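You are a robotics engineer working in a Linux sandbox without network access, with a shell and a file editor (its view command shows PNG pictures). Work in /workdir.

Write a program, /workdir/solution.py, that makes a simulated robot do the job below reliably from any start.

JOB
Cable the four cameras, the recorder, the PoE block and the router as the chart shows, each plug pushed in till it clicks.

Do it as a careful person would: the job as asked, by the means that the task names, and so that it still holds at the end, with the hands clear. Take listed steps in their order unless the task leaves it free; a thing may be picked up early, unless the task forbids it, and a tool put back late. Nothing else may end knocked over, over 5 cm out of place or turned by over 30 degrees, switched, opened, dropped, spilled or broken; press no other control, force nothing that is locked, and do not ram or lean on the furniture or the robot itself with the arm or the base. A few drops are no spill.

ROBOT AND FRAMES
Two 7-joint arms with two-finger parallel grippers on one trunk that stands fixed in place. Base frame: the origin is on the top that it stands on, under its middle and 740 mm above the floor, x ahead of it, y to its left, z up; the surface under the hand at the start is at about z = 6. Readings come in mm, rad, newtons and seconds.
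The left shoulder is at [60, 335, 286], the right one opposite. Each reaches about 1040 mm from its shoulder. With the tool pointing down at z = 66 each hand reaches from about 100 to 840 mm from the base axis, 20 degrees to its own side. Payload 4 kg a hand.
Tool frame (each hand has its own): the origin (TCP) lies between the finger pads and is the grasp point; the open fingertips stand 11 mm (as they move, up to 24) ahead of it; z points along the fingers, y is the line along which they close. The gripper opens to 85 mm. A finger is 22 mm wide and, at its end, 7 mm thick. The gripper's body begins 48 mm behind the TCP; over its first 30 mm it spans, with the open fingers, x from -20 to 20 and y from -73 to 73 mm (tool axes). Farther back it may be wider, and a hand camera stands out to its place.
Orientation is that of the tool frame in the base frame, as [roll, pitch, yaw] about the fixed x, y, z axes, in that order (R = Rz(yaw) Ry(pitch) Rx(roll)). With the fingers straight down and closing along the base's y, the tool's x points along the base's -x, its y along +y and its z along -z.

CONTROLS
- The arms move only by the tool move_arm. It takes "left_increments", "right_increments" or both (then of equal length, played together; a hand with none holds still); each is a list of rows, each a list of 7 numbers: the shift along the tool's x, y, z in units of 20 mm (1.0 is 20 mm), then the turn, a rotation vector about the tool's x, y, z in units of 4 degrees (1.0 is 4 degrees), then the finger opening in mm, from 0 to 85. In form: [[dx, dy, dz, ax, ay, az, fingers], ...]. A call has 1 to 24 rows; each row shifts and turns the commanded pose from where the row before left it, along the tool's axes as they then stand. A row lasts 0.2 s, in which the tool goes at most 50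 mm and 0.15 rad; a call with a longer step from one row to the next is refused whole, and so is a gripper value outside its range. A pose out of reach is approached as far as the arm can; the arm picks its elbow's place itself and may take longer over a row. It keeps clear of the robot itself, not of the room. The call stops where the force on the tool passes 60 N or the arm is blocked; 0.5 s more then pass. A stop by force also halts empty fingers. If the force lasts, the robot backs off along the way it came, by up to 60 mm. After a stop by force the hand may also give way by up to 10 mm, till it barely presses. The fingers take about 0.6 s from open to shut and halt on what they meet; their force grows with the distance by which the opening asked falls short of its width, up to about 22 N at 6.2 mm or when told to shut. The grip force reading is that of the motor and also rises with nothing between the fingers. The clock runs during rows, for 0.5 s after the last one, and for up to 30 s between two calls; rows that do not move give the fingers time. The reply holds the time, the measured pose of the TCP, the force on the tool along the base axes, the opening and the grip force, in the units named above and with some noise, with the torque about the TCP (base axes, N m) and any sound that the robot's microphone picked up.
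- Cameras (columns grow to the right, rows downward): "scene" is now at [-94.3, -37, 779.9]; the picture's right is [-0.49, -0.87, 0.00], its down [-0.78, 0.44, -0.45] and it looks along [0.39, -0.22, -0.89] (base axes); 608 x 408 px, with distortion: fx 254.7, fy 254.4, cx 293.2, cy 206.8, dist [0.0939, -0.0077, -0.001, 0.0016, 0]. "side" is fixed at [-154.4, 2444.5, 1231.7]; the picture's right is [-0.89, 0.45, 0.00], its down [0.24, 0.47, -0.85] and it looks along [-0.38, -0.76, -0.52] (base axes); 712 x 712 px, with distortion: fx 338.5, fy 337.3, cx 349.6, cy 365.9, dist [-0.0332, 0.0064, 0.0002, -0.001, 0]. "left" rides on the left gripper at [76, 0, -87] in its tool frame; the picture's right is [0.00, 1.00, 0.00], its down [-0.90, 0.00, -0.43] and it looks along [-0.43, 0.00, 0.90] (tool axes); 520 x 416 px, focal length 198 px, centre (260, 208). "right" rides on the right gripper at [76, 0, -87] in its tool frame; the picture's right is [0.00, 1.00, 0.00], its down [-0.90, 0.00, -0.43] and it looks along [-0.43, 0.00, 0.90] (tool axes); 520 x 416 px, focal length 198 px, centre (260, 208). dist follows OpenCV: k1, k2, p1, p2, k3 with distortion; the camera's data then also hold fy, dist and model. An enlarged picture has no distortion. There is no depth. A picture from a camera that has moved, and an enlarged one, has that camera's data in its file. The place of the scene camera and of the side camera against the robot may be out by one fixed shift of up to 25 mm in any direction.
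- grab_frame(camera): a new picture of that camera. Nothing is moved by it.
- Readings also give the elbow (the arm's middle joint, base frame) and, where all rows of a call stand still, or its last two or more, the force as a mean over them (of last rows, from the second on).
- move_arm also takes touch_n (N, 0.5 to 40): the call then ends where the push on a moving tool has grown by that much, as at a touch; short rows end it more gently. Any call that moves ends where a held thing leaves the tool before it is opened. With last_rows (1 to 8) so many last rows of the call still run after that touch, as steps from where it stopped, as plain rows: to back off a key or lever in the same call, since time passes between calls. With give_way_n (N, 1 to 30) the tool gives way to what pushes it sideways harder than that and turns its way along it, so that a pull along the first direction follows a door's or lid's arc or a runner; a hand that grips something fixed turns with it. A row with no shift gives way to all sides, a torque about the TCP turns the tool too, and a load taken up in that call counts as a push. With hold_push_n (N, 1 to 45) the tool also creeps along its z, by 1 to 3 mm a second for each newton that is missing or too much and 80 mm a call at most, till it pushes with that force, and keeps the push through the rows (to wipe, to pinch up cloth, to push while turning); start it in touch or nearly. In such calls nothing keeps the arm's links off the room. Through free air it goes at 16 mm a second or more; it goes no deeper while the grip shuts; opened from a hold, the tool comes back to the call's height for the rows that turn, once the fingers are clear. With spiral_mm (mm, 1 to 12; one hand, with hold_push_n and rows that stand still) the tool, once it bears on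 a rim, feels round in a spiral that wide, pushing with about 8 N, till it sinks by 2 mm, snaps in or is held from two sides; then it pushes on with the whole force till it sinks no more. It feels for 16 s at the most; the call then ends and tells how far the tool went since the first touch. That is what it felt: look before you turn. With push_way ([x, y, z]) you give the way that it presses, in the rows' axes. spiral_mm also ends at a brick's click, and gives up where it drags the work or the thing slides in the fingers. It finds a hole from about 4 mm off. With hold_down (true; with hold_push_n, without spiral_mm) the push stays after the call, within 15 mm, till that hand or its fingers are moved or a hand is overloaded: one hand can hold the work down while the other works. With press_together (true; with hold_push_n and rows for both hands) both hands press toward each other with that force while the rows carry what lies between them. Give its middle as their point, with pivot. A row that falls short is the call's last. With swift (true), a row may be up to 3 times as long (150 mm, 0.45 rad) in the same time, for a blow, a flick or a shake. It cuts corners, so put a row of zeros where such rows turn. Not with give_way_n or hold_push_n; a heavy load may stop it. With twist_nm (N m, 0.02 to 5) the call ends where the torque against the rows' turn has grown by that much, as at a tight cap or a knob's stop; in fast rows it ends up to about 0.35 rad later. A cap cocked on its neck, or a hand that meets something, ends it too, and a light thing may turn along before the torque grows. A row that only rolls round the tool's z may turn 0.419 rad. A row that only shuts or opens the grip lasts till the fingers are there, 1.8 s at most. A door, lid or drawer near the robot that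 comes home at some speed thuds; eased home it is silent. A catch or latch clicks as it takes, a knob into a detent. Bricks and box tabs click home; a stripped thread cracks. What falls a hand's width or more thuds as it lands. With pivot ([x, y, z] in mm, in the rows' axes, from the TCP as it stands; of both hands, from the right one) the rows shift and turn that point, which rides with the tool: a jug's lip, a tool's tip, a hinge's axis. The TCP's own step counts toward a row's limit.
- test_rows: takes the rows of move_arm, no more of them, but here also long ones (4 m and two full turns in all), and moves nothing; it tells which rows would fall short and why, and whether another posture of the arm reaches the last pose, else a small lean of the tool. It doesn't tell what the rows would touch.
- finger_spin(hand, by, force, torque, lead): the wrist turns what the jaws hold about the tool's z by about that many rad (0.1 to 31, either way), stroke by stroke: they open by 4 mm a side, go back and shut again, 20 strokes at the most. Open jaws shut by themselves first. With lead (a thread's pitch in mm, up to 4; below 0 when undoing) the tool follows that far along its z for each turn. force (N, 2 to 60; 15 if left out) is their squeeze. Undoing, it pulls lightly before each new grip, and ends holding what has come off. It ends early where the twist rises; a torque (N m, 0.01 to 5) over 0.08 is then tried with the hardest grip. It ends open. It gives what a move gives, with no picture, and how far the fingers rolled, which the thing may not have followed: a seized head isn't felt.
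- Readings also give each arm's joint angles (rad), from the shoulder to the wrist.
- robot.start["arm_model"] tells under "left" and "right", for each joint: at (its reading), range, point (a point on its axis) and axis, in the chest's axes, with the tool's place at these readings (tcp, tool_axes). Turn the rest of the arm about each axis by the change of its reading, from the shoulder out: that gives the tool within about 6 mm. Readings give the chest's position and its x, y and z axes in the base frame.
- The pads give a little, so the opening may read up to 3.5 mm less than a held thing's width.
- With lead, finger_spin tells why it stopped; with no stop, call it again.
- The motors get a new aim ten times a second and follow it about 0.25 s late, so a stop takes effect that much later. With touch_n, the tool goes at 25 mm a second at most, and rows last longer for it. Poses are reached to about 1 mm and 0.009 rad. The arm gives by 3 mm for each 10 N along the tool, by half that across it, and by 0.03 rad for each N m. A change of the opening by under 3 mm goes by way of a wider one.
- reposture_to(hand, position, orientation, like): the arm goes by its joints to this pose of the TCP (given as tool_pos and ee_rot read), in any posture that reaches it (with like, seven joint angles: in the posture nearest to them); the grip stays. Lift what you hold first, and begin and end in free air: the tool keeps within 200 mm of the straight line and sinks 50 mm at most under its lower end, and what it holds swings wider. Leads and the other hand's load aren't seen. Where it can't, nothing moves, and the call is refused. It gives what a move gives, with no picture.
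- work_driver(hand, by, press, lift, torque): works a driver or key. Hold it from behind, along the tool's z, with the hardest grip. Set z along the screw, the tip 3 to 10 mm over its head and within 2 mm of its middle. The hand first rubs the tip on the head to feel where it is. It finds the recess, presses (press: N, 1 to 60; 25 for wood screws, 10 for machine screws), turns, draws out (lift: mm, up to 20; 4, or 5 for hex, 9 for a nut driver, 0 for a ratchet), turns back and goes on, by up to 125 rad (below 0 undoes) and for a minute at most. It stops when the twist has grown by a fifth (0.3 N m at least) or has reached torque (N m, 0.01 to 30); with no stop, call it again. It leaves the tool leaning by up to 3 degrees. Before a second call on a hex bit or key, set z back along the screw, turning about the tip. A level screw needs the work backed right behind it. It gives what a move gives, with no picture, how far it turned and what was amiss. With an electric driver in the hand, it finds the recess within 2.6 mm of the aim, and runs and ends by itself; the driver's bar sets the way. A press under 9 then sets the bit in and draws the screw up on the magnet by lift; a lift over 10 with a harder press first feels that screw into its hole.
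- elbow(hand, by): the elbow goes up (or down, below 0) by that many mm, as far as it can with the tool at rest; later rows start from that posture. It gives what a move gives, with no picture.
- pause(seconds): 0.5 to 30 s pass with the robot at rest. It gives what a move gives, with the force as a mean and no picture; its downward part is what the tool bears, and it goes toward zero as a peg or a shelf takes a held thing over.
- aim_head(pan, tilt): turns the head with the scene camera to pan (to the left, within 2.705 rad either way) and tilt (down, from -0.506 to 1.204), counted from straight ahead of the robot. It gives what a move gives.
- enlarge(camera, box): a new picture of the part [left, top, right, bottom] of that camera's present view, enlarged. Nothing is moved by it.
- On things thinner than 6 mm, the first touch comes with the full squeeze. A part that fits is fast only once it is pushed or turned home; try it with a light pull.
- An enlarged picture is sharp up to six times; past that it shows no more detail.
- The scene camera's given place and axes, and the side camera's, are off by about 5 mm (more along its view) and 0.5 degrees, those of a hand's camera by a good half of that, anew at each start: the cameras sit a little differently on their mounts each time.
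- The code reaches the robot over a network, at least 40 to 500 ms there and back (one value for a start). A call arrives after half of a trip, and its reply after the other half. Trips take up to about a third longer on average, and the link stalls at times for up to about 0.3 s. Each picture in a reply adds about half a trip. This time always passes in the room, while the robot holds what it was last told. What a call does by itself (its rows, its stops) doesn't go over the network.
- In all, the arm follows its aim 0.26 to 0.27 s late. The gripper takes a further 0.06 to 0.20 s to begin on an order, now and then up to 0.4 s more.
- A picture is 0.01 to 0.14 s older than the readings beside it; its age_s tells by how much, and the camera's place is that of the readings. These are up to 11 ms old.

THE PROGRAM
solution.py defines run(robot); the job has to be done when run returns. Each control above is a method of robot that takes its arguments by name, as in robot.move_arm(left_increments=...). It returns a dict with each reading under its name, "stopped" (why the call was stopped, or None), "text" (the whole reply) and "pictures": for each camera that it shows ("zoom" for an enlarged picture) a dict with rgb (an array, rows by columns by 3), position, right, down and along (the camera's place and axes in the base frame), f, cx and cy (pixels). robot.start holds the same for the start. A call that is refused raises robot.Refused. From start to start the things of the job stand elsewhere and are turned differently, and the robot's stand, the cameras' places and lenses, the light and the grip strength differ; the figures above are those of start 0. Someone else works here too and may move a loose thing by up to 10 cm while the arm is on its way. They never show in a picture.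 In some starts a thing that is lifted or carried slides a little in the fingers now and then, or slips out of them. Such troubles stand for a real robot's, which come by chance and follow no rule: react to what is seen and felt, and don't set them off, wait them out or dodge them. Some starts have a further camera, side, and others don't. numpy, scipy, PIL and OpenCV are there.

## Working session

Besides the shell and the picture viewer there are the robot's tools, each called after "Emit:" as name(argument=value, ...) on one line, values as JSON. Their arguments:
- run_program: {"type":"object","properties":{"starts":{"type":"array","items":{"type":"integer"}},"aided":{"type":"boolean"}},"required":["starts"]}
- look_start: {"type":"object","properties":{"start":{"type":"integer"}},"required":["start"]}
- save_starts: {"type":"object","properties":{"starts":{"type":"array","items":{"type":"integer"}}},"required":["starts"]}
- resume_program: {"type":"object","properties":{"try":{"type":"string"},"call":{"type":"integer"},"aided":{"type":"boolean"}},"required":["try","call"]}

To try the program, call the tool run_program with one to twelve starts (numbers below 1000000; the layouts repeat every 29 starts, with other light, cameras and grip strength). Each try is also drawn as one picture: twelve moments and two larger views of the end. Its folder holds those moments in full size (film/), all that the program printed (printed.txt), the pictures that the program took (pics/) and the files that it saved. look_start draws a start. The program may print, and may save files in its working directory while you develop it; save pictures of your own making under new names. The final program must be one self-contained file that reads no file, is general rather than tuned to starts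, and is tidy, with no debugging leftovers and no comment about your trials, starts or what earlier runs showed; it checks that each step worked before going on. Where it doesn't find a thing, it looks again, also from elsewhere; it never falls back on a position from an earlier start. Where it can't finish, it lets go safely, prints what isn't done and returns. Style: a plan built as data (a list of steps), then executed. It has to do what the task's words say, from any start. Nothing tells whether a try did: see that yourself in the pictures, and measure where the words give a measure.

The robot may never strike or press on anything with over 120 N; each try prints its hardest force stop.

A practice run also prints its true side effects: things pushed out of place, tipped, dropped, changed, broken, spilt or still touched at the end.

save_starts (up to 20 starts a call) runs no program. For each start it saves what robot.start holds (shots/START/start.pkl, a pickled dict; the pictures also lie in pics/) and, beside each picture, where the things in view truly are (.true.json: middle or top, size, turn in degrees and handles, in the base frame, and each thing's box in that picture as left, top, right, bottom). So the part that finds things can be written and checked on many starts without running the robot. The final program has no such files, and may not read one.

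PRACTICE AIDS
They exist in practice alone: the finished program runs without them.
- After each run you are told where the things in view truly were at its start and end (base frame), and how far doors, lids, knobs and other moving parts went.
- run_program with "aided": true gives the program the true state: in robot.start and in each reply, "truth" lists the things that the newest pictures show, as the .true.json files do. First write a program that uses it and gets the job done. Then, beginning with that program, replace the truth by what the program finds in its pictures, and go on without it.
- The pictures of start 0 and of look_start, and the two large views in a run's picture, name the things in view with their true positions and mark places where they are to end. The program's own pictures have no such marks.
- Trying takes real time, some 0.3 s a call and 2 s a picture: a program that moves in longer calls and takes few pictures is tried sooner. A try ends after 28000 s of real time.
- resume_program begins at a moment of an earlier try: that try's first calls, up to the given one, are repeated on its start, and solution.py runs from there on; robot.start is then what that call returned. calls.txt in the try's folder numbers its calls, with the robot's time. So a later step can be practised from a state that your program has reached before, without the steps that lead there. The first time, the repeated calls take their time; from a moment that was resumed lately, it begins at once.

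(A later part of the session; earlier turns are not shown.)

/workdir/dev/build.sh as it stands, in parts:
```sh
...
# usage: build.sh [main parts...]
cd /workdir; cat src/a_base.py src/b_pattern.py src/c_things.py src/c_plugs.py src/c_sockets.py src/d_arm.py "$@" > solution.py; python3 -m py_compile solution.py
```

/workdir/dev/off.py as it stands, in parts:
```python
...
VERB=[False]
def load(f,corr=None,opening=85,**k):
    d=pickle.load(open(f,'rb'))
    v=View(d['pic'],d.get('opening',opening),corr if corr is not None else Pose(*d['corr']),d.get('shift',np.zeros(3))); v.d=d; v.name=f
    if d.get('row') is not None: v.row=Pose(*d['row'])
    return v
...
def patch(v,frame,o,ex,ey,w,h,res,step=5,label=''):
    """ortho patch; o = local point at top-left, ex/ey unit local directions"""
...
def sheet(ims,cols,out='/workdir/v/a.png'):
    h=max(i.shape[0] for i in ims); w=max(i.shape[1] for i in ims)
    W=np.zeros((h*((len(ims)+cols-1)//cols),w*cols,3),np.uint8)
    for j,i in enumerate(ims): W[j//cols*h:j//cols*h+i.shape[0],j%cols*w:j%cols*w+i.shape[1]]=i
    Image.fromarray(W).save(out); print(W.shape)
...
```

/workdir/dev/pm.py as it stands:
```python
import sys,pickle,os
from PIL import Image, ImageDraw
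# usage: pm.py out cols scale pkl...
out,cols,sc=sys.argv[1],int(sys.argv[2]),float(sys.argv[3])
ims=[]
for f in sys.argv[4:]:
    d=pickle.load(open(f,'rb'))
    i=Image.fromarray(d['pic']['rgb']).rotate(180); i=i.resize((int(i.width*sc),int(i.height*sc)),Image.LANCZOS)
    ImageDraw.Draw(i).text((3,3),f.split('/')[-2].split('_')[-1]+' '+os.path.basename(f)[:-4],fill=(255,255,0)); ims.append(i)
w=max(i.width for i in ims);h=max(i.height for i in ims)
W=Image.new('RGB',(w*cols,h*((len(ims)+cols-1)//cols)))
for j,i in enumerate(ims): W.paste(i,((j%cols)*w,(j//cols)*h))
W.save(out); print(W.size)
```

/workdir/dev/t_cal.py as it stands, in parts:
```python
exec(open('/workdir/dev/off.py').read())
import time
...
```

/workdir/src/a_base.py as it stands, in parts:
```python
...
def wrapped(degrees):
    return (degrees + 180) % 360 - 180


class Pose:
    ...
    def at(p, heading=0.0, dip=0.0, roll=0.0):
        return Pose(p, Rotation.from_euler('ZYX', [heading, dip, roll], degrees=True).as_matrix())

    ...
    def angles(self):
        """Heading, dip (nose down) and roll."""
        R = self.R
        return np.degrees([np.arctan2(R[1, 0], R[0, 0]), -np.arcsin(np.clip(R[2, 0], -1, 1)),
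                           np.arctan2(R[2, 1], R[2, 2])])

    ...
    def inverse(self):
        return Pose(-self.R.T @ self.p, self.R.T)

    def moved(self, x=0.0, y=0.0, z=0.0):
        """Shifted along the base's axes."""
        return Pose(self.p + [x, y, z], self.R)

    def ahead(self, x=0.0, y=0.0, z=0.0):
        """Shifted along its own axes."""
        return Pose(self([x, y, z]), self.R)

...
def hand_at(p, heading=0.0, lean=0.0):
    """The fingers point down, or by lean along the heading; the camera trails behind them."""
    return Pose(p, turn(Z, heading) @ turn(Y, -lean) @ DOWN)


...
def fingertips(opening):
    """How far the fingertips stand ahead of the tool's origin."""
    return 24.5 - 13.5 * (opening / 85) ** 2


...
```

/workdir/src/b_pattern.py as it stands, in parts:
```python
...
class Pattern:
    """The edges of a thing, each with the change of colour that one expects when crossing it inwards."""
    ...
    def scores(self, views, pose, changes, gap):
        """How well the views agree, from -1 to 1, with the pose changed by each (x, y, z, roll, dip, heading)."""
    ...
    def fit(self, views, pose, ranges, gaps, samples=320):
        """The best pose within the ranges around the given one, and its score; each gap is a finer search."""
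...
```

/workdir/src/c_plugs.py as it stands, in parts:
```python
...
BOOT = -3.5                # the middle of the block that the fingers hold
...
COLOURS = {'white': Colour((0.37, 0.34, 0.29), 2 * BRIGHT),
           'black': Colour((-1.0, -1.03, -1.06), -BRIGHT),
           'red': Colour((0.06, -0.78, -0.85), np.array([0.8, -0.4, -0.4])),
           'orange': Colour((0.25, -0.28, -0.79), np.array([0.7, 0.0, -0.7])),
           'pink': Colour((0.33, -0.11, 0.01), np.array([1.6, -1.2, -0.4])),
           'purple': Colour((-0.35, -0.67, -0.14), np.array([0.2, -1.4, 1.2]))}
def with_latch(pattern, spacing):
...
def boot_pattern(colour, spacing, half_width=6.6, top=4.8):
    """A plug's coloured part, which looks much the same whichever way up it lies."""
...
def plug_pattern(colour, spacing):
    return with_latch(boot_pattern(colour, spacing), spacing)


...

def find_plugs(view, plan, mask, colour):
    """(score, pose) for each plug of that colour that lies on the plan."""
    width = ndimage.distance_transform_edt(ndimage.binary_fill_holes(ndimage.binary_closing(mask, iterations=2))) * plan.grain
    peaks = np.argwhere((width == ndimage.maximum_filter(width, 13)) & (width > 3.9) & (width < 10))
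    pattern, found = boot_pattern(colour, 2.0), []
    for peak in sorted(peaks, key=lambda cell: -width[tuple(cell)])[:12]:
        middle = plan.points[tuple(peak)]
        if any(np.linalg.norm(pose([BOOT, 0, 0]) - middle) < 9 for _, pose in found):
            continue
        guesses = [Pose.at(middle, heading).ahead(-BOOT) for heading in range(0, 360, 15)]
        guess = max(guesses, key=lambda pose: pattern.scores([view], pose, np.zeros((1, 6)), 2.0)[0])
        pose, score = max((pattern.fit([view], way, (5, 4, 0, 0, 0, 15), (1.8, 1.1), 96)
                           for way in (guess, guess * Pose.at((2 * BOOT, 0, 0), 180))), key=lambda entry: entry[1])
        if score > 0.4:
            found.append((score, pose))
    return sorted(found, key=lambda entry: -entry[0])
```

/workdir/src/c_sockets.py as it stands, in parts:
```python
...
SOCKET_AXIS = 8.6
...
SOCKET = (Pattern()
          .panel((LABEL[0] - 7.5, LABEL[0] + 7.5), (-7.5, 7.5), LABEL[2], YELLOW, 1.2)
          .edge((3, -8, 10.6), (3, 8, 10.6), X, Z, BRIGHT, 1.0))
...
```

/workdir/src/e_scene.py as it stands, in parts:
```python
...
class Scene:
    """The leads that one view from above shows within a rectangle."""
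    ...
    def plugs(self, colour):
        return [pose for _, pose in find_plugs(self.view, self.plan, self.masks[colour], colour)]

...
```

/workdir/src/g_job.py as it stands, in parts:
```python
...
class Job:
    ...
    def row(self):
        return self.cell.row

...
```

```bash
cd /workdir && for s in 0 2 13; do sed -n '/ can /,$p' runs/018_start$s/log.txt | grep -v travel | cut -c1-170; done; python3 dev/pm.py v/a.png 8 0.45 runs/018_start0/*side_* runs/018_start2/*side_* runs/018_start13/*side_* runs/018_start0/*own_* runs/018_start2/*own_* runs/018_start13/*own_*; python3 dev/pm.py v/b.png 3 1 runs/018_start*/*chart* runs/018_start*/*over*
```

```text
  63.4 can 10 True
  66.7 near <111.6 80.5 9.1 | 0.9 1.9 1.4> 0.8
  73.9 grasp left 21.0 [-0.72, -0.48, -1.0] [-0.5, 0.4, 0.8]
  84.0    stopped left the force on the tool changed by as much as was asked; the c <430.5 135.6 30.5 | 179.7 10.2 180.0> [0.7, -1.1, 0.9]
  84.0 down <-0.3 -1.4 0.7 | 0.2 -0.2 -0.0> [0.7, -1.1, 0.9]
  84.0    reposture right [0.36, 0.56, 0.0, 2.01, -1.21, 0.7, -0.91] 2 40.0
  93.9 down <9.0 -1.0 21.7 | 179.8 10.2 180.0> [1.2, -0.3, 0.0] [0.02, -0.04, 0.0] 21.0 21.6
  96.4 loose <8.8 -0.7 21.6 | 179.8 10.2 180.0> [0.0, 0.1, 0.4] [0.02, -0.01, 0.0] 19.3 0.0
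 100.0 turn 10.0 -10 True
 100.0 a-10 <14.4 0.1 21.5 | 179.9 -10.1 180.0> [-0.9, 0.3, 0.5] [0.02, 0.01, 0.02] 19.3 0.0
 102.7 turn -10.03 -25 True
 102.7 a-25 <19.2 -0.7 20.5 | 179.7 -25.1 -179.8> [0.5, -0.6, -0.7] [0.0, 0.01, -0.05] 19.3 0.1
 105.4 turn -25.02 -36 True
 105.4 a-36 <21.9 -0.3 19.1 | 179.9 -35.5 180.0> [-0.2, 0.8, -0.6] [0.0, 0.03, -0.02] 19.3 0.1
 108.1 turn -35.93 -26 True
 108.1 a-26 <20.0 0.3 21.1 | 179.9 -26.1 179.8> [0.8, 0.5, 0.1] [-0.01, 0.03, 0.01] 19.3 0.1
 110.4 pressed <19.4 -0.9 18.7 | -180.0 -26.2 179.8> [0.4, -0.3, 0.3] [0.0, -0.02, 0.02] 19.3 0.1
 114.2 lifted <18.8 -0.3 33.3 | 179.9 -25.7 180.0> [1.0, 0.1, -0.2] [0.01, -0.01, -0.04] 0.1 17.7
  59.6 can 10 True
  62.6 near <30.1 63.5 8.1 | -1.1 1.0 1.5> 0.81
  69.2 grasp left 20.7 [0.75, 0.04, -0.06] [-0.5, -0.1, -0.8]
  76.3    stopped left the force on the tool changed by as much as was asked; the c <428.1 137.5 30.8 | 179.8 9.9 179.8> [1.2, -0.4, 0.6]
  76.3 down <1.7 0.2 0.3 | 0.2 0.1 -0.2> [1.2, -0.4, 0.6]
  76.3    reposture right [0.36, 0.56, 0.0, 2.01, -1.21, 0.7, -0.91] 2 40.0
  85.7 down <7.4 0.2 21.7 | 179.8 9.9 179.8> [0.6, -0.9, 0.4] [-0.05, -0.03, -0.03] 20.7 26.7
  87.8 loose <7.6 0.1 21.7 | 179.8 10.0 179.8> [1.0, 0.0, 0.8] [0.0, -0.05, -0.01] 21.3 4.4
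  91.2 turn 10.0 -10 True
  91.2 a-10 <13.4 -0.5 21.6 | 179.7 -10.1 -179.8> [1.7, -0.4, 0.2] [-0.06, -0.04, -0.01] 21.3 5.4
  93.5 turn -10.01 -25 True
  93.5 a-25 <17.8 -0.7 20.8 | 179.7 -24.8 -179.7> [1.0, 0.1, 2.5] [-0.07, -0.04, -0.03] 21.3 5.1
  95.7 turn -24.97 -36 True
  95.7 a-36 <21.8 0.8 18.2 | 180.0 -36.1 179.9> [2.1, 0.0, 0.7] [0.01, -0.03, 0.02] 21.3 5.0
  98.0 turn -36.02 -26 True
  98.0 a-26 <19.4 0.1 19.6 | 179.8 -26.2 -179.9> [0.7, -0.3, -0.1] [-0.03, 0.0, -0.02] 21.3 4.6
 100.0    stopped left the force on the tool changed by as much as was asked; the c <440.6 136.8 28.1 | 179.7 -26.2 180.0> [1.2, 0.2, 0.4]
 100.0 pressed <19.9 -0.5 19.0 | 179.7 -26.2 180.0> [1.2, 0.2, 0.4] [-0.05, 0.05, -0.03] 20.8 4.3
 103.3 lifted <19.5 -0.6 34.1 | 179.7 -26.2 -179.9> [0.9, -0.2, -0.1] [0.01, 0.01, 0.01] 20.8 25.7
  58.2 can 10 True
  61.6 near <145.3 88.6 9.2 | -1.6 2.0 -3.1> 0.81
  68.6 grasp left 20.6 [0.51, -0.13, 0.29] [-0.1, 0.1, -0.6]
  75.1    stopped left the force on the tool changed by as much as was asked; the c <424.7 188.8 64.7 | 179.7 10.1 179.8> [0.6, -0.8, 0.3]
  78.0    stopped left the force on the tool changed by as much as was asked; the c <409.8 187.9 52.6 | 179.8 10.0 179.8> [-0.1, -0.3, 0.0]
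  78.0 down <-33.0 0.7 -15.3 | 0.2 0.0 -0.2> [-0.1, -0.3, 0.0]
  78.0    reposture right [0.89, 0.56, 0.49, 2.1, -1.49, 0.85, -0.83] 2 39.43
  90.9 down <38.9 0.7 43.1 | 179.8 10.0 179.8> [0.8, -0.5, -0.1] [-0.03, -0.01, 0.01] 20.6 28.1
  93.2 loose <39.1 0.7 42.9 | 179.9 10.0 179.8> [0.0, 0.5, 1.8] [-0.01, -0.01, -0.02] 20.6 3.8
  96.8 turn 10.0 -10 True
  96.8 a-10 <45.1 0.3 43.2 | 179.9 -10.0 -179.6> [1.1, 0.5, 2.2] [0.0, 0.03, -0.02] 21.4 4.4
 100.9 turn -10.0 -25 True
 100.9 a-25 <49.3 0.9 41.5 | 179.7 -24.9 180.0> [0.8, -0.1, 0.2] [0.02, -0.01, 0.02] 21.3 8.0
 103.5 turn -24.97 -36 True
 103.5 a-36 <52.7 0.5 40.0 | -179.8 -35.8 179.9> [0.1, 0.9, 1.1] [-0.01, -0.03, 0.03] 21.2 7.4
 106.0 turn -35.98 -26 True
 106.0 a-26 <49.8 0.7 40.7 | -180.0 -26.3 -180.0> [-0.1, 0.7, 0.1] [-0.04, 0.01, 0.02] 21.2 6.7
 108.6    stopped left the force on the tool changed by as much as was asked; the c <421.1 187.8 49.9 | -180.0 -26.4 -180.0> [-0.1, 0.3, 0.9]
 108.6 pressed <50.2 0.6 40.4 | -180.0 -26.4 -180.0> [-0.1, 0.3, 0.9] [-0.02, 0.02, 0.02] 21.2 7.5
 112.1 lifted <50.1 0.7 53.8 | -180.0 -26.3 -180.0> [0.8, 1.1, -0.5] [-0.02, -0.01, 0.04] 21.2 26.1
(1872, 1122)
(1560, 832)
```

View /workdir/v/a.png

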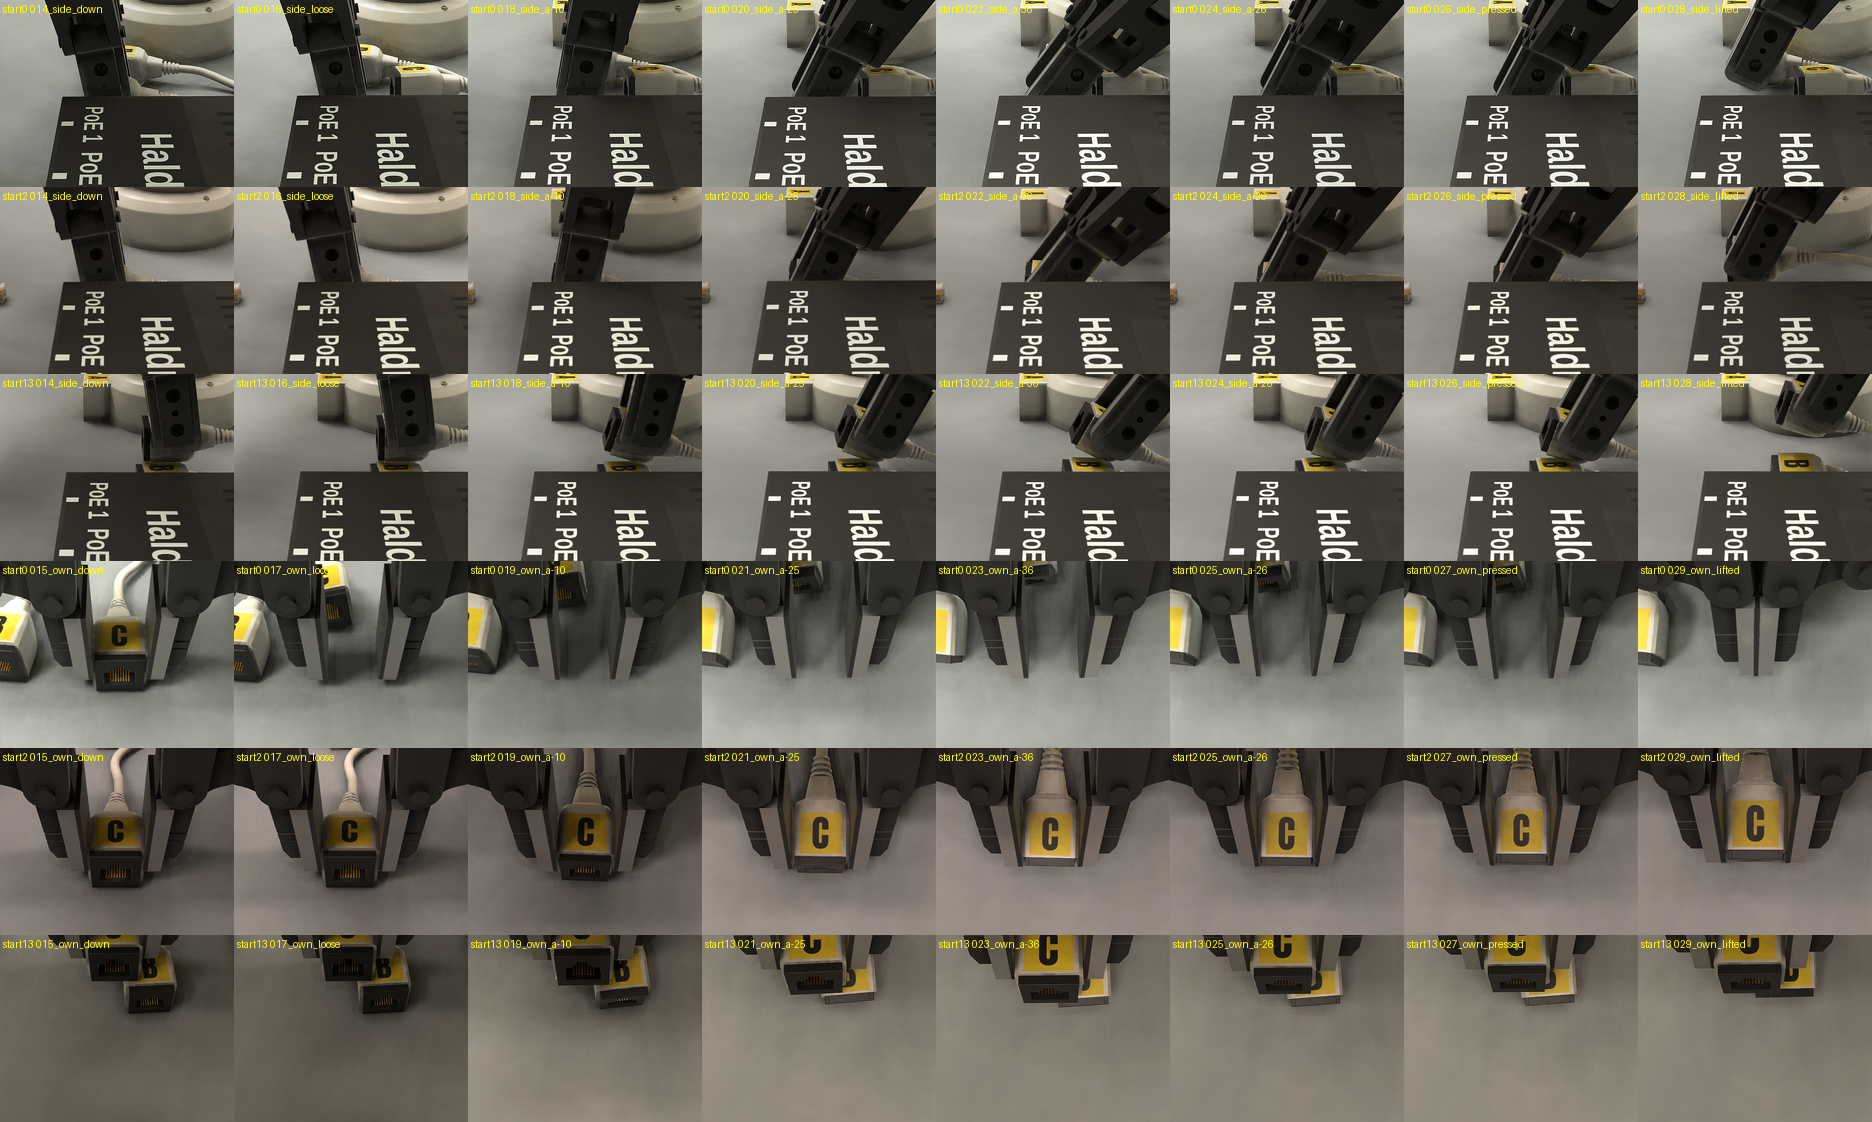

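View /workdir/v/b.png

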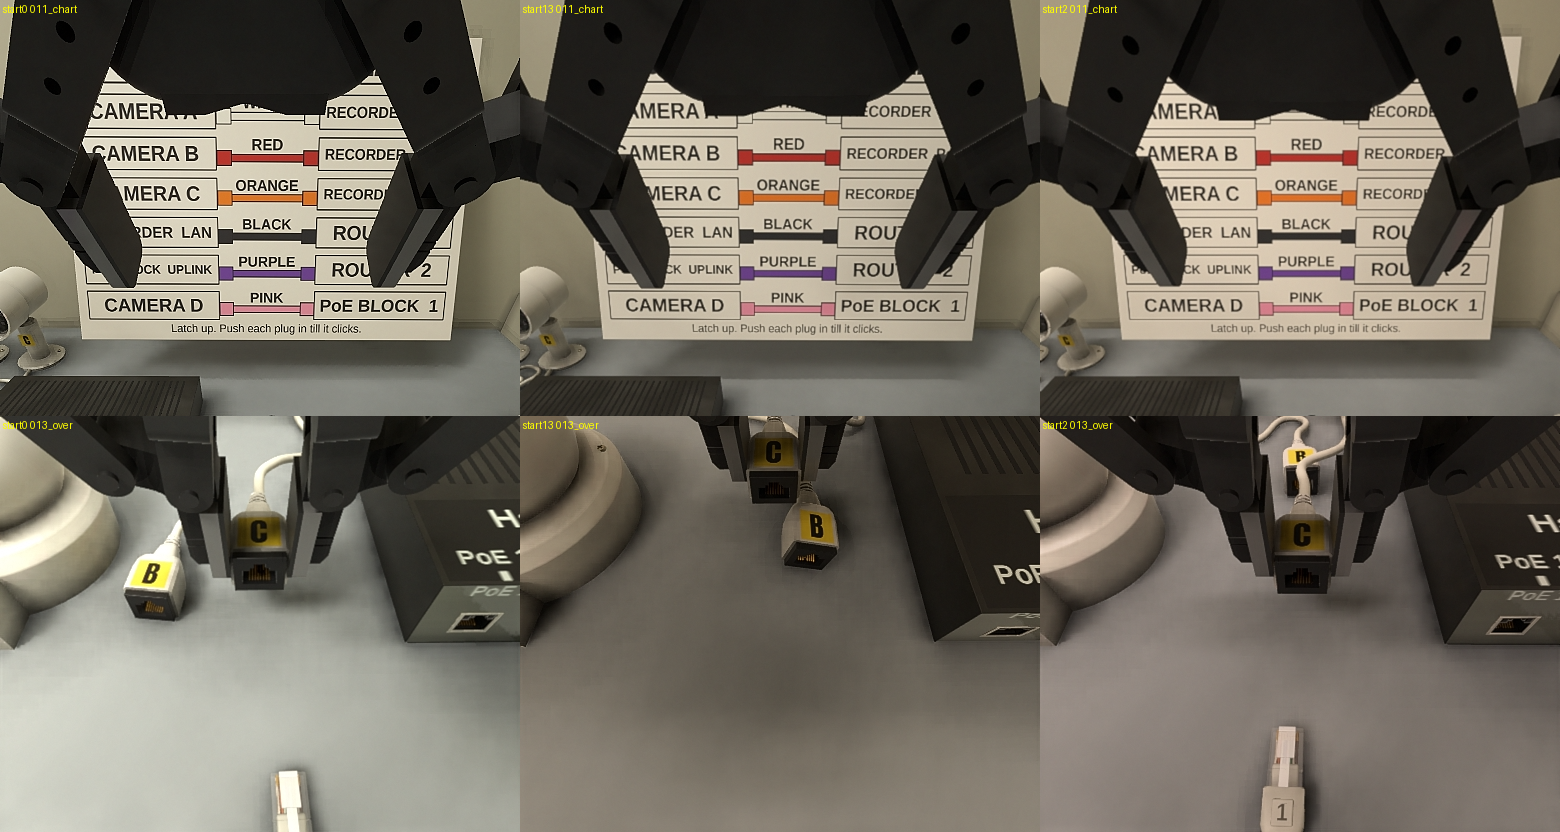

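```bash
cd /workdir && sed -n '217,300p' runs/013_start13/log.txt | grep "stopped\|near" | grep -v extra | sed 's/stopped in row.*along as t//' | cut -c1-150; ls runs/018_start13 runs/018_start13/film runs/018_start13/pics | head -70 | tr '\n' ' '
```

```text
 254.2 socket near <144.4 89.6 10.0 | 0.5 2.3 1.4> 0.81 lean 15
 267.8    stopped left h <415.7 192.5 63.7 | 180.0 15.5 -179.9> [5.7, 1.7, -1.7]
 270.9    stopped left  <414.8 190.8 38.0 | -179.9 15.4 -179.9> [4.1, 1.2, 1.2]
 280.9 socket near <65.7 69.7 10.7 | 27.4 -14.6 -14.3> 0.81 lean 15
 291.3    stopped left h <421.7 179.6 66.3 | -162.3 15.1 -180.0> [0.4, 0.1, -1.0]
 294.7    stopped left  <422.4 179.4 34.7 | -162.7 15.1 180.0> [-0.2, 0.4, 0.1]
 304.6 socket near <72.1 79.1 11.9 | 35.4 3.0 -14.9> 0.81 lean 15
 319.9    stopped left h <382.1 178.4 55.3 | 179.9 14.8 -180.0> [0.9, 0.2, -0.3]
 329.3 socket near <46.5 86.4 12.0 | 26.4 3.1 -15.0> 0.79 lean 15
 336.7    stopped left h <416.7 192.8 40.5 | -153.8 15.0 179.9> [0.8, -0.3, 0.8]
 345.1    stopped left h <382.6 178.1 45.5 | -179.8 14.9 -179.8> [-0.5, -0.1, 1.1]
runs/018_start13: 001_left_cal.pkl 002_left_cal.pkl 003_left_cal.pkl 004_left_cal.pkl 005_left_cal.pkl 006_right_cal.pkl 007_right_cal.pkl 008_right_cal.pkl 009_right_cal.pkl 010_right_cal.pkl 011_chart.pkl 012_sockets.pkl 013_over.pkl 014_side_down.pkl 015_own_down.pkl 016_side_loose.pkl 017_own_loose.pkl 018_side_a-10.pkl 019_own_a-10.pkl 020_side_a-25.pkl 021_own_a-25.pkl 022_side_a-36.pkl 023_own_a-36.pkl 024_side_a-26.pkl 025_own_a-26.pkl 026_side_pressed.pkl 027_own_pressed.pkl 028_side_lifted.pkl 029_own_lifted.pkl calls.txt film film.png log.txt pics printed.txt solution.py  runs/018_start13/film: 00_0s.png 01_7s.png 02_19s.png 03_28s.png 04_39s.png 05_45s.png 06_58s.png 07_64s.png 08_90s.png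 09_97s.png 10_109s.png 11_113s.png  runs/018_start13/pics: 000_left.json 000_left.png 000_right.json 000_right.png 000_scene.json 000_scene.png 000_side.json 000_side.png 005_zoom.json 005_zoom.png 007_zoom.json 007_zoom.png 010_zoom.json 010_zoom.png 012_zoom.json 012_zoom.png 015_zoom.json 
```

View /workdir/runs/018_start13/film.png

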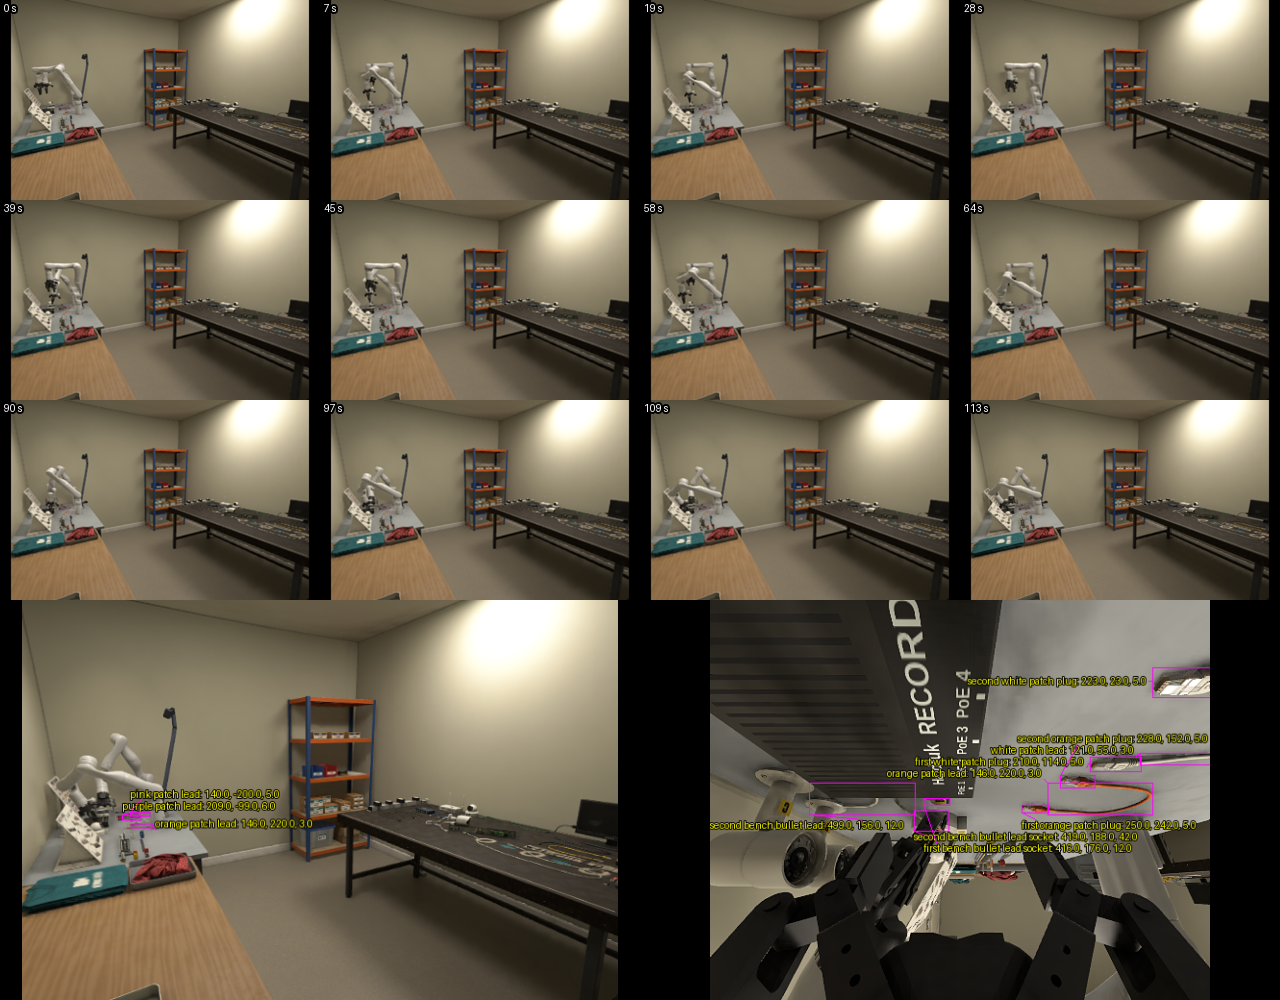

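```bash
cd /workdir
for s in 0 2 6 13; do echo "== $s"; grep -v extra runs/013_start$s/log.txt | grep "STEP\|plugs \|pulled True\|TROUBLE\|opening <" | awk '/STEP/{st=$0} /opening </{op=$0} /pulled True/{print "  OK " st "  " op; f=1; next} /plugs/{if(f){print "      " $0; f=0}}' | cut -c1-150; done
```

```text
== 0
  OK 1062.7 STEP orange recorder PoE 3 call 501  1098.1 opening <-0.0 0.3 0.1 | 0.0 -0.0 0.0> 0.76
      1241.6 plugs pink [<-55.6 -150.0 5.0 | 52.5 -0.0 0.0>, <-170.3 -97.3 5.0 | 67.7 -0.0 0.0>]
  OK 1231.0 STEP pink camera D call 594  1310.9 opening <0.0 0.3 0.3 | 0.0 -0.0 0.0> 0.72
      1330.0 plugs pink [<-82.3 -383.1 5.0 | 36.2 -0.0 0.0>]
  OK 1327.1 STEP pink PoE block 1 call 631  1360.6 opening <-0.0 0.2 -0.2 | 0.0 -0.0 0.0> 0.86
      1384.5 plugs white [<-71.6 -17.0 5.0 | 1.0 -0.0 0.0>, <-63.3 79.6 5.0 | 0.8 -0.0 0.0>]
  OK 1377.2 STEP white camera A call 659  1417.3 opening <0.0 -0.1 0.7 | 0.0 -0.0 0.0> 0.77
      1460.0 plugs white [<-52.2 38.2 5.0 | -30.3 -0.0 0.0>]
  OK 1535.0 STEP black recorder LAN call 739  1581.6 opening <0.0 0.5 0.1 | 0.0 -0.0 0.0> 0.73
      1612.4 plugs black [<-38.2 -293.1 5.0 | -17.1 -0.0 0.0>]
  OK 1609.6 STEP black router 1 call 775  1642.3 opening <0.0 0.1 0.4 | 0.0 -0.0 0.0> 0.84
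== 2
  OK  164.0 STEP orange recorder PoE 3 call 85   214.3 opening <0.0 0.2 0.2 | 0.0 -0.0 0.0> 0.71
       291.5 plugs purple [<-130.7 -133.4 5.0 | -31.7 -0.0 0.0>, <-83.8 -54.9 5.0 | -33.7 -0.0 0.0>]
  OK  288.7 STEP purple PoE block uplink call 151   335.4 opening <0.0 0.2 0.5 | 0.0 -0.0 0.0> 0.75
       353.7 plugs purple [<-90.7 -150.9 5.0 | 51.7 -0.0 0.0>]
  OK  350.9 STEP purple router 2 call 180   447.2 opening <0.0 0.3 0.4 | 0.0 -0.0 0.0> 0.71
       465.4 plugs pink [<-96.3 -304.6 5.0 | -15.0 -0.0 0.0>, <-71.8 -413.3 5.0 | 6.9 -0.0 0.0>]
  OK  462.8 STEP pink camera D call 242   500.8 opening <0.0 0.3 0.6 | 0.0 -0.0 0.0> 0.58
       522.6 plugs pink [<-77.2 -345.1 5.0 | 45.4 -0.0 0.0>]
  OK  652.6 STEP black recorder LAN call 346   692.1 opening <-0.0 0.2 0.3 | 0.0 -0.0 0.0> 0.72
       710.5 plugs black [<-110.6 -376.5 5.0 | -149.3 -0.0 0.0>]
  OK  776.0 STEP white camera A call 402   870.8 opening <-0.0 -0.1 -0.2 | 0.0 -0.0 0.0> 0.81
       894.2 plugs white [<-97.7 55.2 5.0 | -39.5 -0.0 0.0>]
  OK  891.3 STEP white recorder PoE 1 call 454   996.6 opening <0.0 -0.1 -0.3 | 0.0 -0.0 0.0> 0.81
== 6
  OK  322.3 STEP red recorder PoE 2 call 174   373.6 opening <0.0 0.5 -0.1 | 0.0 -0.0 0.0> 0.49
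       400.8 plugs orange [<-114.2 137.5 5.3 | -5.7 -0.0 0.0>, <-105.9 228.3 5.3 | -7.7 -0.0 0.0>]
  OK  393.7 STEP orange recorder PoE 3 call 210   436.6 opening <0.0 0.3 0.6 | 0.0 -0.0 0.0> 0.72
== 13
  OK  116.3 STEP purple router 2 call 46   157.9 opening <-0.0 -0.1 -0.1 | -0.0 -0.0 0.0> 0.81
       189.7 plugs orange [<-137.9 49.6 4.0 | -13.3 -0.0 0.0>, <-116.3 138.2 4.0 | -15.2 -0.0 0.0>]
  OK  183.7 STEP orange recorder PoE 3 call 81   227.3 opening <0.0 -0.1 0.4 | -0.0 -0.0 0.0> 0.82
       429.4 plugs red [<-61.8 -203.0 4.0 | -1.5 -0.0 0.0>, <-65.3 -304.9 4.0 | -1.9 -0.0 0.0>]
  OK  584.4 STEP red recorder PoE 2 call 279   694.4 opening <0.0 0.8 -1.2 | -0.0 -0.0 0.0> 0.71
       717.5 plugs pink [<-105.3 -263.6 4.0 | -27.6 -0.0 0.0>, <-116.4 -70.6 4.0 | -12.9 -0.0 0.0>]
  OK  882.1 STEP black recorder LAN call 422   947.3 opening <0.0 0.0 0.8 | -0.0 -0.0 0.0> 0.49
       977.5 plugs black [<-110.4 -345.5 4.0 | -56.4 -0.0 0.0>]
  OK  991.3 STEP white camera A call 467  1190.1 opening <0.0 0.0 -0.1 | -0.0 -0.0 0.0> 0.7
      1215.6 plugs white [<-116.2 27.8 4.0 | -52.9 -0.0 0.0>]
  OK 1206.7 STEP white recorder PoE 1 call 556  1252.6 opening <0.0 0.1 0.1 | -0.0 -0.0 0.0> 0.7
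```

```bash
cd /workdir && cat > dev/t_sock.py <<'E'
exec(open('/workdir/dev/off.py').read())
VERB[0]=False
ims=[]
for f,z in (('runs/018_start2/015_own_down.pkl',0),('runs/018_start0/015_own_down.pkl',0)):
    v=load(f); g=v.row*Pose((6,84,SOCKET_AXIS))
    p,s=SOCKET.fit([v],g,(5,3,0,0,0,3),(1.5,.8)); print(g.inverse()*p,s)
    ims.append(patch(v,p,(0,14,14),(0,-1,0),(0,0,-1),28,28,0.06,label='face x=0'))
    ims.append(patch(v,p,(26,14,11.2),(0,-1,0),(-1,0,0),28,28,0.06,label='top'))
v=load('runs/018_start13/014_side_down.pkl'); h=Pose(*v.d['hand'])
def hold(lean): return hand_at((12,0,14-SOCKET_AXIS),0,lean).ahead(z=6.5-fingertips(21))
p=h*hold(10).inverse()
ims.append(patch(v,p,(-8,0,20),(1,0,0),(0,0,-1),56,40,0.12,label='side'))
v=load('runs/018_start2/027_own_pressed.pkl'); g=v.row*Pose((6,84,SOCKET_AXIS))
ims.append(patch(v,g,(46,14,11.2),(0,-1,0),(-1,0,0),28,52,0.11,label='top pressed'))
sheet(ims,3)
E
python3 dev/t_sock.py
```

```text
<-2.7 0.5 0.0 | -0.3 -0.0 0.0> 0.801302736834468
<1.4 -1.0 0.0 | -0.0 -0.0 0.0> 0.7897822448607369
(944, 1398, 3)
```

View /workdir/v/a.png

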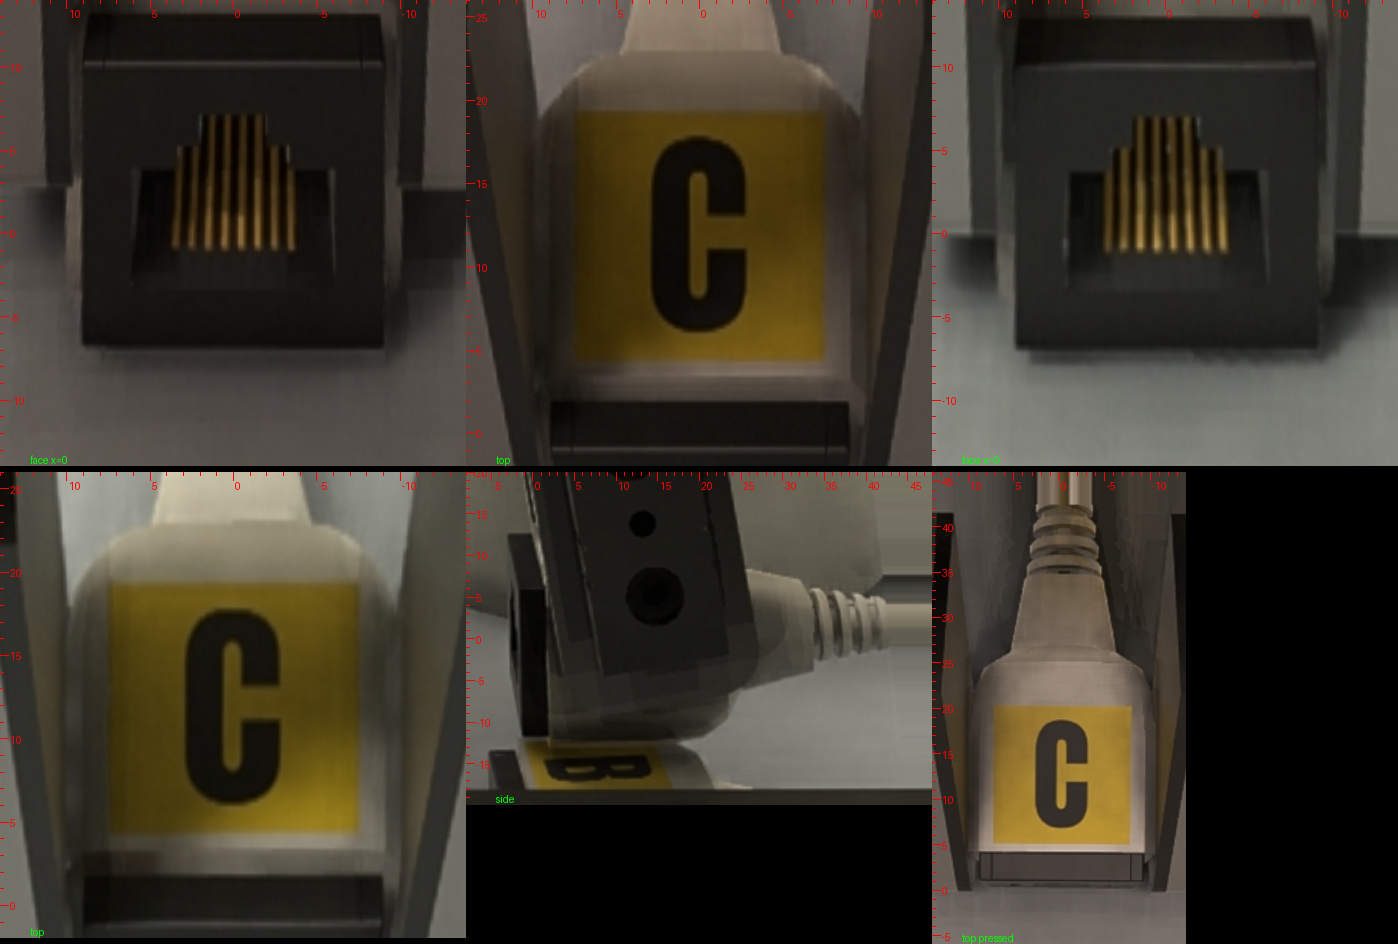

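```bash
cd /workdir && cat > dev/t_flip.py <<'E'
exec(open('/workdir/dev/off.py').read())
ims=[]
for f in sorted(glob.glob('runs/013*/*behind_*.pkl')):
    n=int(os.path.basename(f)[:3]); c=f.split('_')[-1][:-4]
    a=os.path.dirname(f)+'/%03d_above_%s.pkl'%(n-1,c)
    vs=[load(a),load(f)]; g=Pose(*vs[1].d['guess'])
    pat=plug_pattern(c,1.2); p,s=pat.fit(vs,g.moved(z=3),(5,4,6,15,15,8),(1.5,.7))
    l=with_latch(Pattern(),1.2).scores(vs,p,np.zeros((1,6)),.7)[0]
    if l<0.5 or abs(p.angles[2])>11:
        print(f,vs[0].row.inverse()*p,round(s,2),round(l,2))
        ims.append(patch(vs[0],g,(60,60,0),(0,-1,0),(-1,0,0),120,140,0.4,20,label=f[8:-4]))
        ims.append(cv2.resize(vs[1].rgb[::-1,::-1].copy(),(437,350))[:,68:368])
sheet(ims,6)
E
python3 dev/t_flip.py
```

```text
runs/013_start0/035_behind_red.pkl <-126.4 -208.9 11.7 | -25.3 0.4 -14.7> 0.5 0.46
runs/013_start13/078_behind_pink.pkl <-111.6 -72.8 9.9 | -166.0 14.9 -2.3> 0.31 0.14
runs/013_start13/090_behind_white.pkl <-158.8 10.5 6.4 | -171.0 14.0 -3.1> 0.47 0.16
runs/013_start2/074_behind_black.pkl <-162.3 -291.6 4.9 | 128.0 2.6 -0.6> 0.36 0.32
(700, 1800, 3)
```

View /workdir/v/a.png

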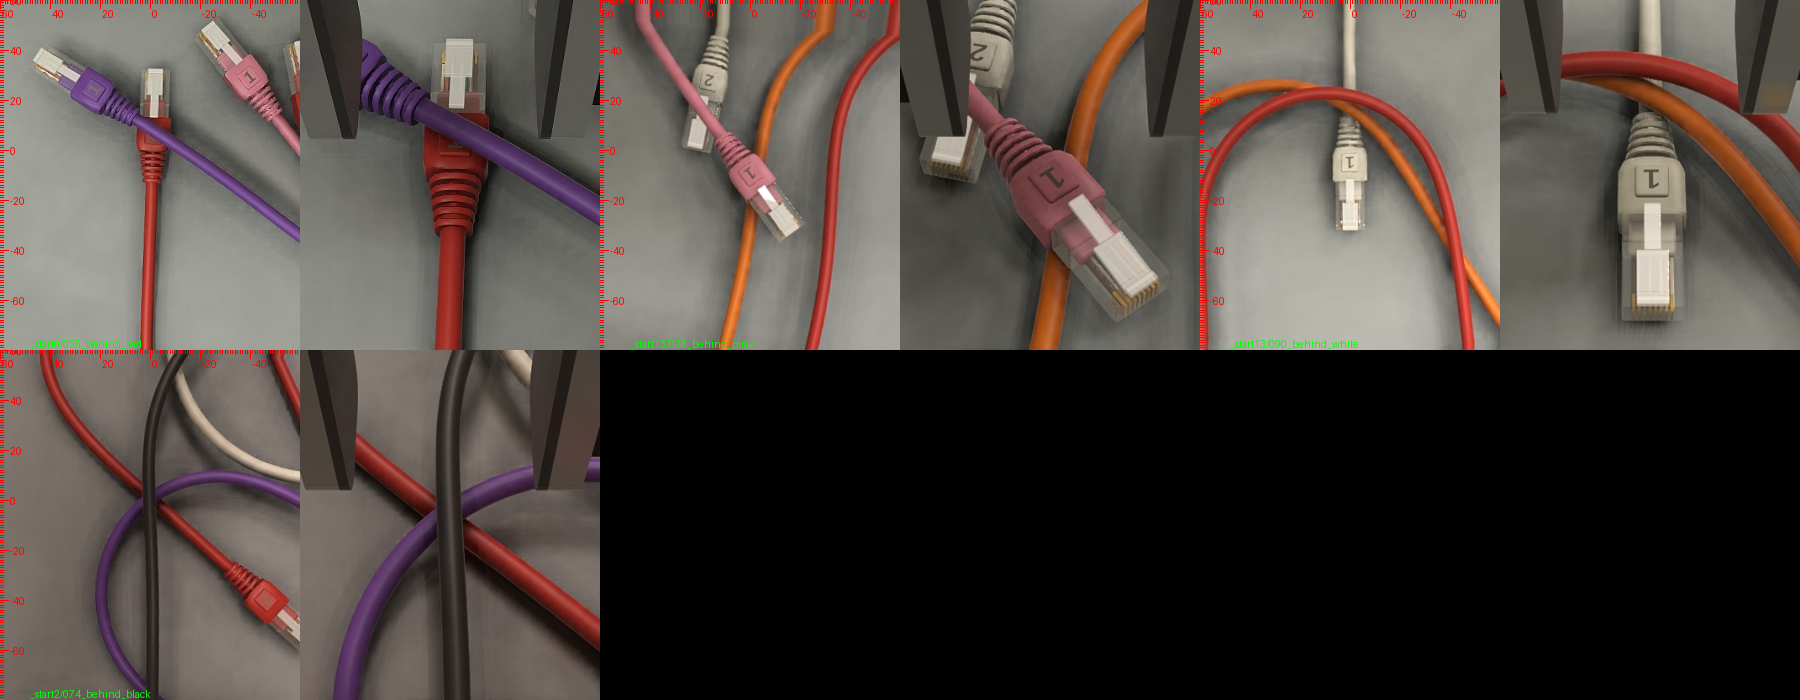

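```bash
cd /workdir
python3 - <<'E'
s=open('src/c_plugs.py').read()
a=s.index("def find_plugs(")
s=s[:a]+'''def find_plugs(view, plan, mask, colour):
    """(score, pose) for each plug of that colour that lies on the plan, the plainest first."""
    width = ndimage.distance_transform_edt(ndimage.binary_fill_holes(ndimage.binary_closing(mask, iterations=2))) * plan.grain
    peaks = np.argwhere((width == ndimage.maximum_filter(width, round(11 / plan.grain))) & (width > 3.5) & (width < 10))
    pattern, tried, found = plug_pattern(colour, 2.0), [], []
    for peak in sorted(peaks, key=lambda cell: -width[tuple(cell)]):
        middle = plan.points[tuple(peak)]
        if len(tried) == 8 or any(np.linalg.norm(middle - other) < 7 for other in tried):
            continue
        tried.append(middle)
        guesses = [Pose.at(middle, heading).ahead(-BOOT) for heading in range(0, 360, 10)]
        guesses.sort(key=lambda pose: -pattern.scores([view], pose, np.zeros((1, 6)), 2.0)[0])
        other = next(pose for pose in guesses if abs(wrapped(pose.heading - guesses[0].heading)) > 35)
        found.append(max((pattern.fit([view], guess, (5, 4, 0, 0, 0, 15), (1.8, 1.1), 96)[::-1]
                          for guess in (guesses[0], other)), key=lambda entry: entry[0]))
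    plugs = []
    for score, pose in sorted(found, key=lambda entry: -entry[0]):
        if score > 0.25 and all(np.linalg.norm(pose.p - other.p) > 11 for _, other in plugs):
            plugs.append((score, pose))
    return plugs
'''
open('src/c_plugs.py','w').write(s)
E
cat > dev/t_det.py <<'E'
exec(open('/workdir/dev/off.py').read())
import time
res=[]; t=time.time()
fs=sorted(glob.glob(sys.argv[1]))[::int(sys.argv[2])]
for f in fs:
    v=load(f); m=v.tool.p-(45,0,290); sc=Scene(v,v.row,m[:2]-(190,250),m[:2]+(190,250),1.0)
    for c in COLOURS:
        for i,(s,p) in enumerate(find_plugs(v,sc.plan,sc.masks[c],c)):
            b=boot_pattern(c,2.0).scores([v],p,np.zeros((1,6)),1.1)[0]; l=with_latch(Pattern(),2.).scores([v],p,np.zeros((1,6)),1.1)[0]
            res.append((s,b,l,c,f,patch(v,p,(32,18,0),(0,-1,0),(-1,0,0),36,72,0.5,1000,label='')))
print(len(fs),len(res),time.time()-t); res.sort(key=lambda r:r[0]); print(np.histogram([r[0] for r in res],np.arange(.2,.9,.05))[0])
ims=[]
for r in res[:120]:
    I=Image.fromarray(r[5]); d=ImageDraw.Draw(I); d.text((2,118),'%s %.2f'%(r[3][:3],r[0]),fill=(255,255,0)); d.text((2,130),'%.2f %.2f'%r[1:3],fill=(0,255,255)); ims.append(np.array(I))
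sheet(ims,24)
E
python3 dev/t_det.py 'runs/013*/*survey.pkl' 3
```

```text
34 513 136.71909642219543
[  0  52 100  78  32  15  41  33  51  60  48   3   0]
(720, 1728, 3)
```

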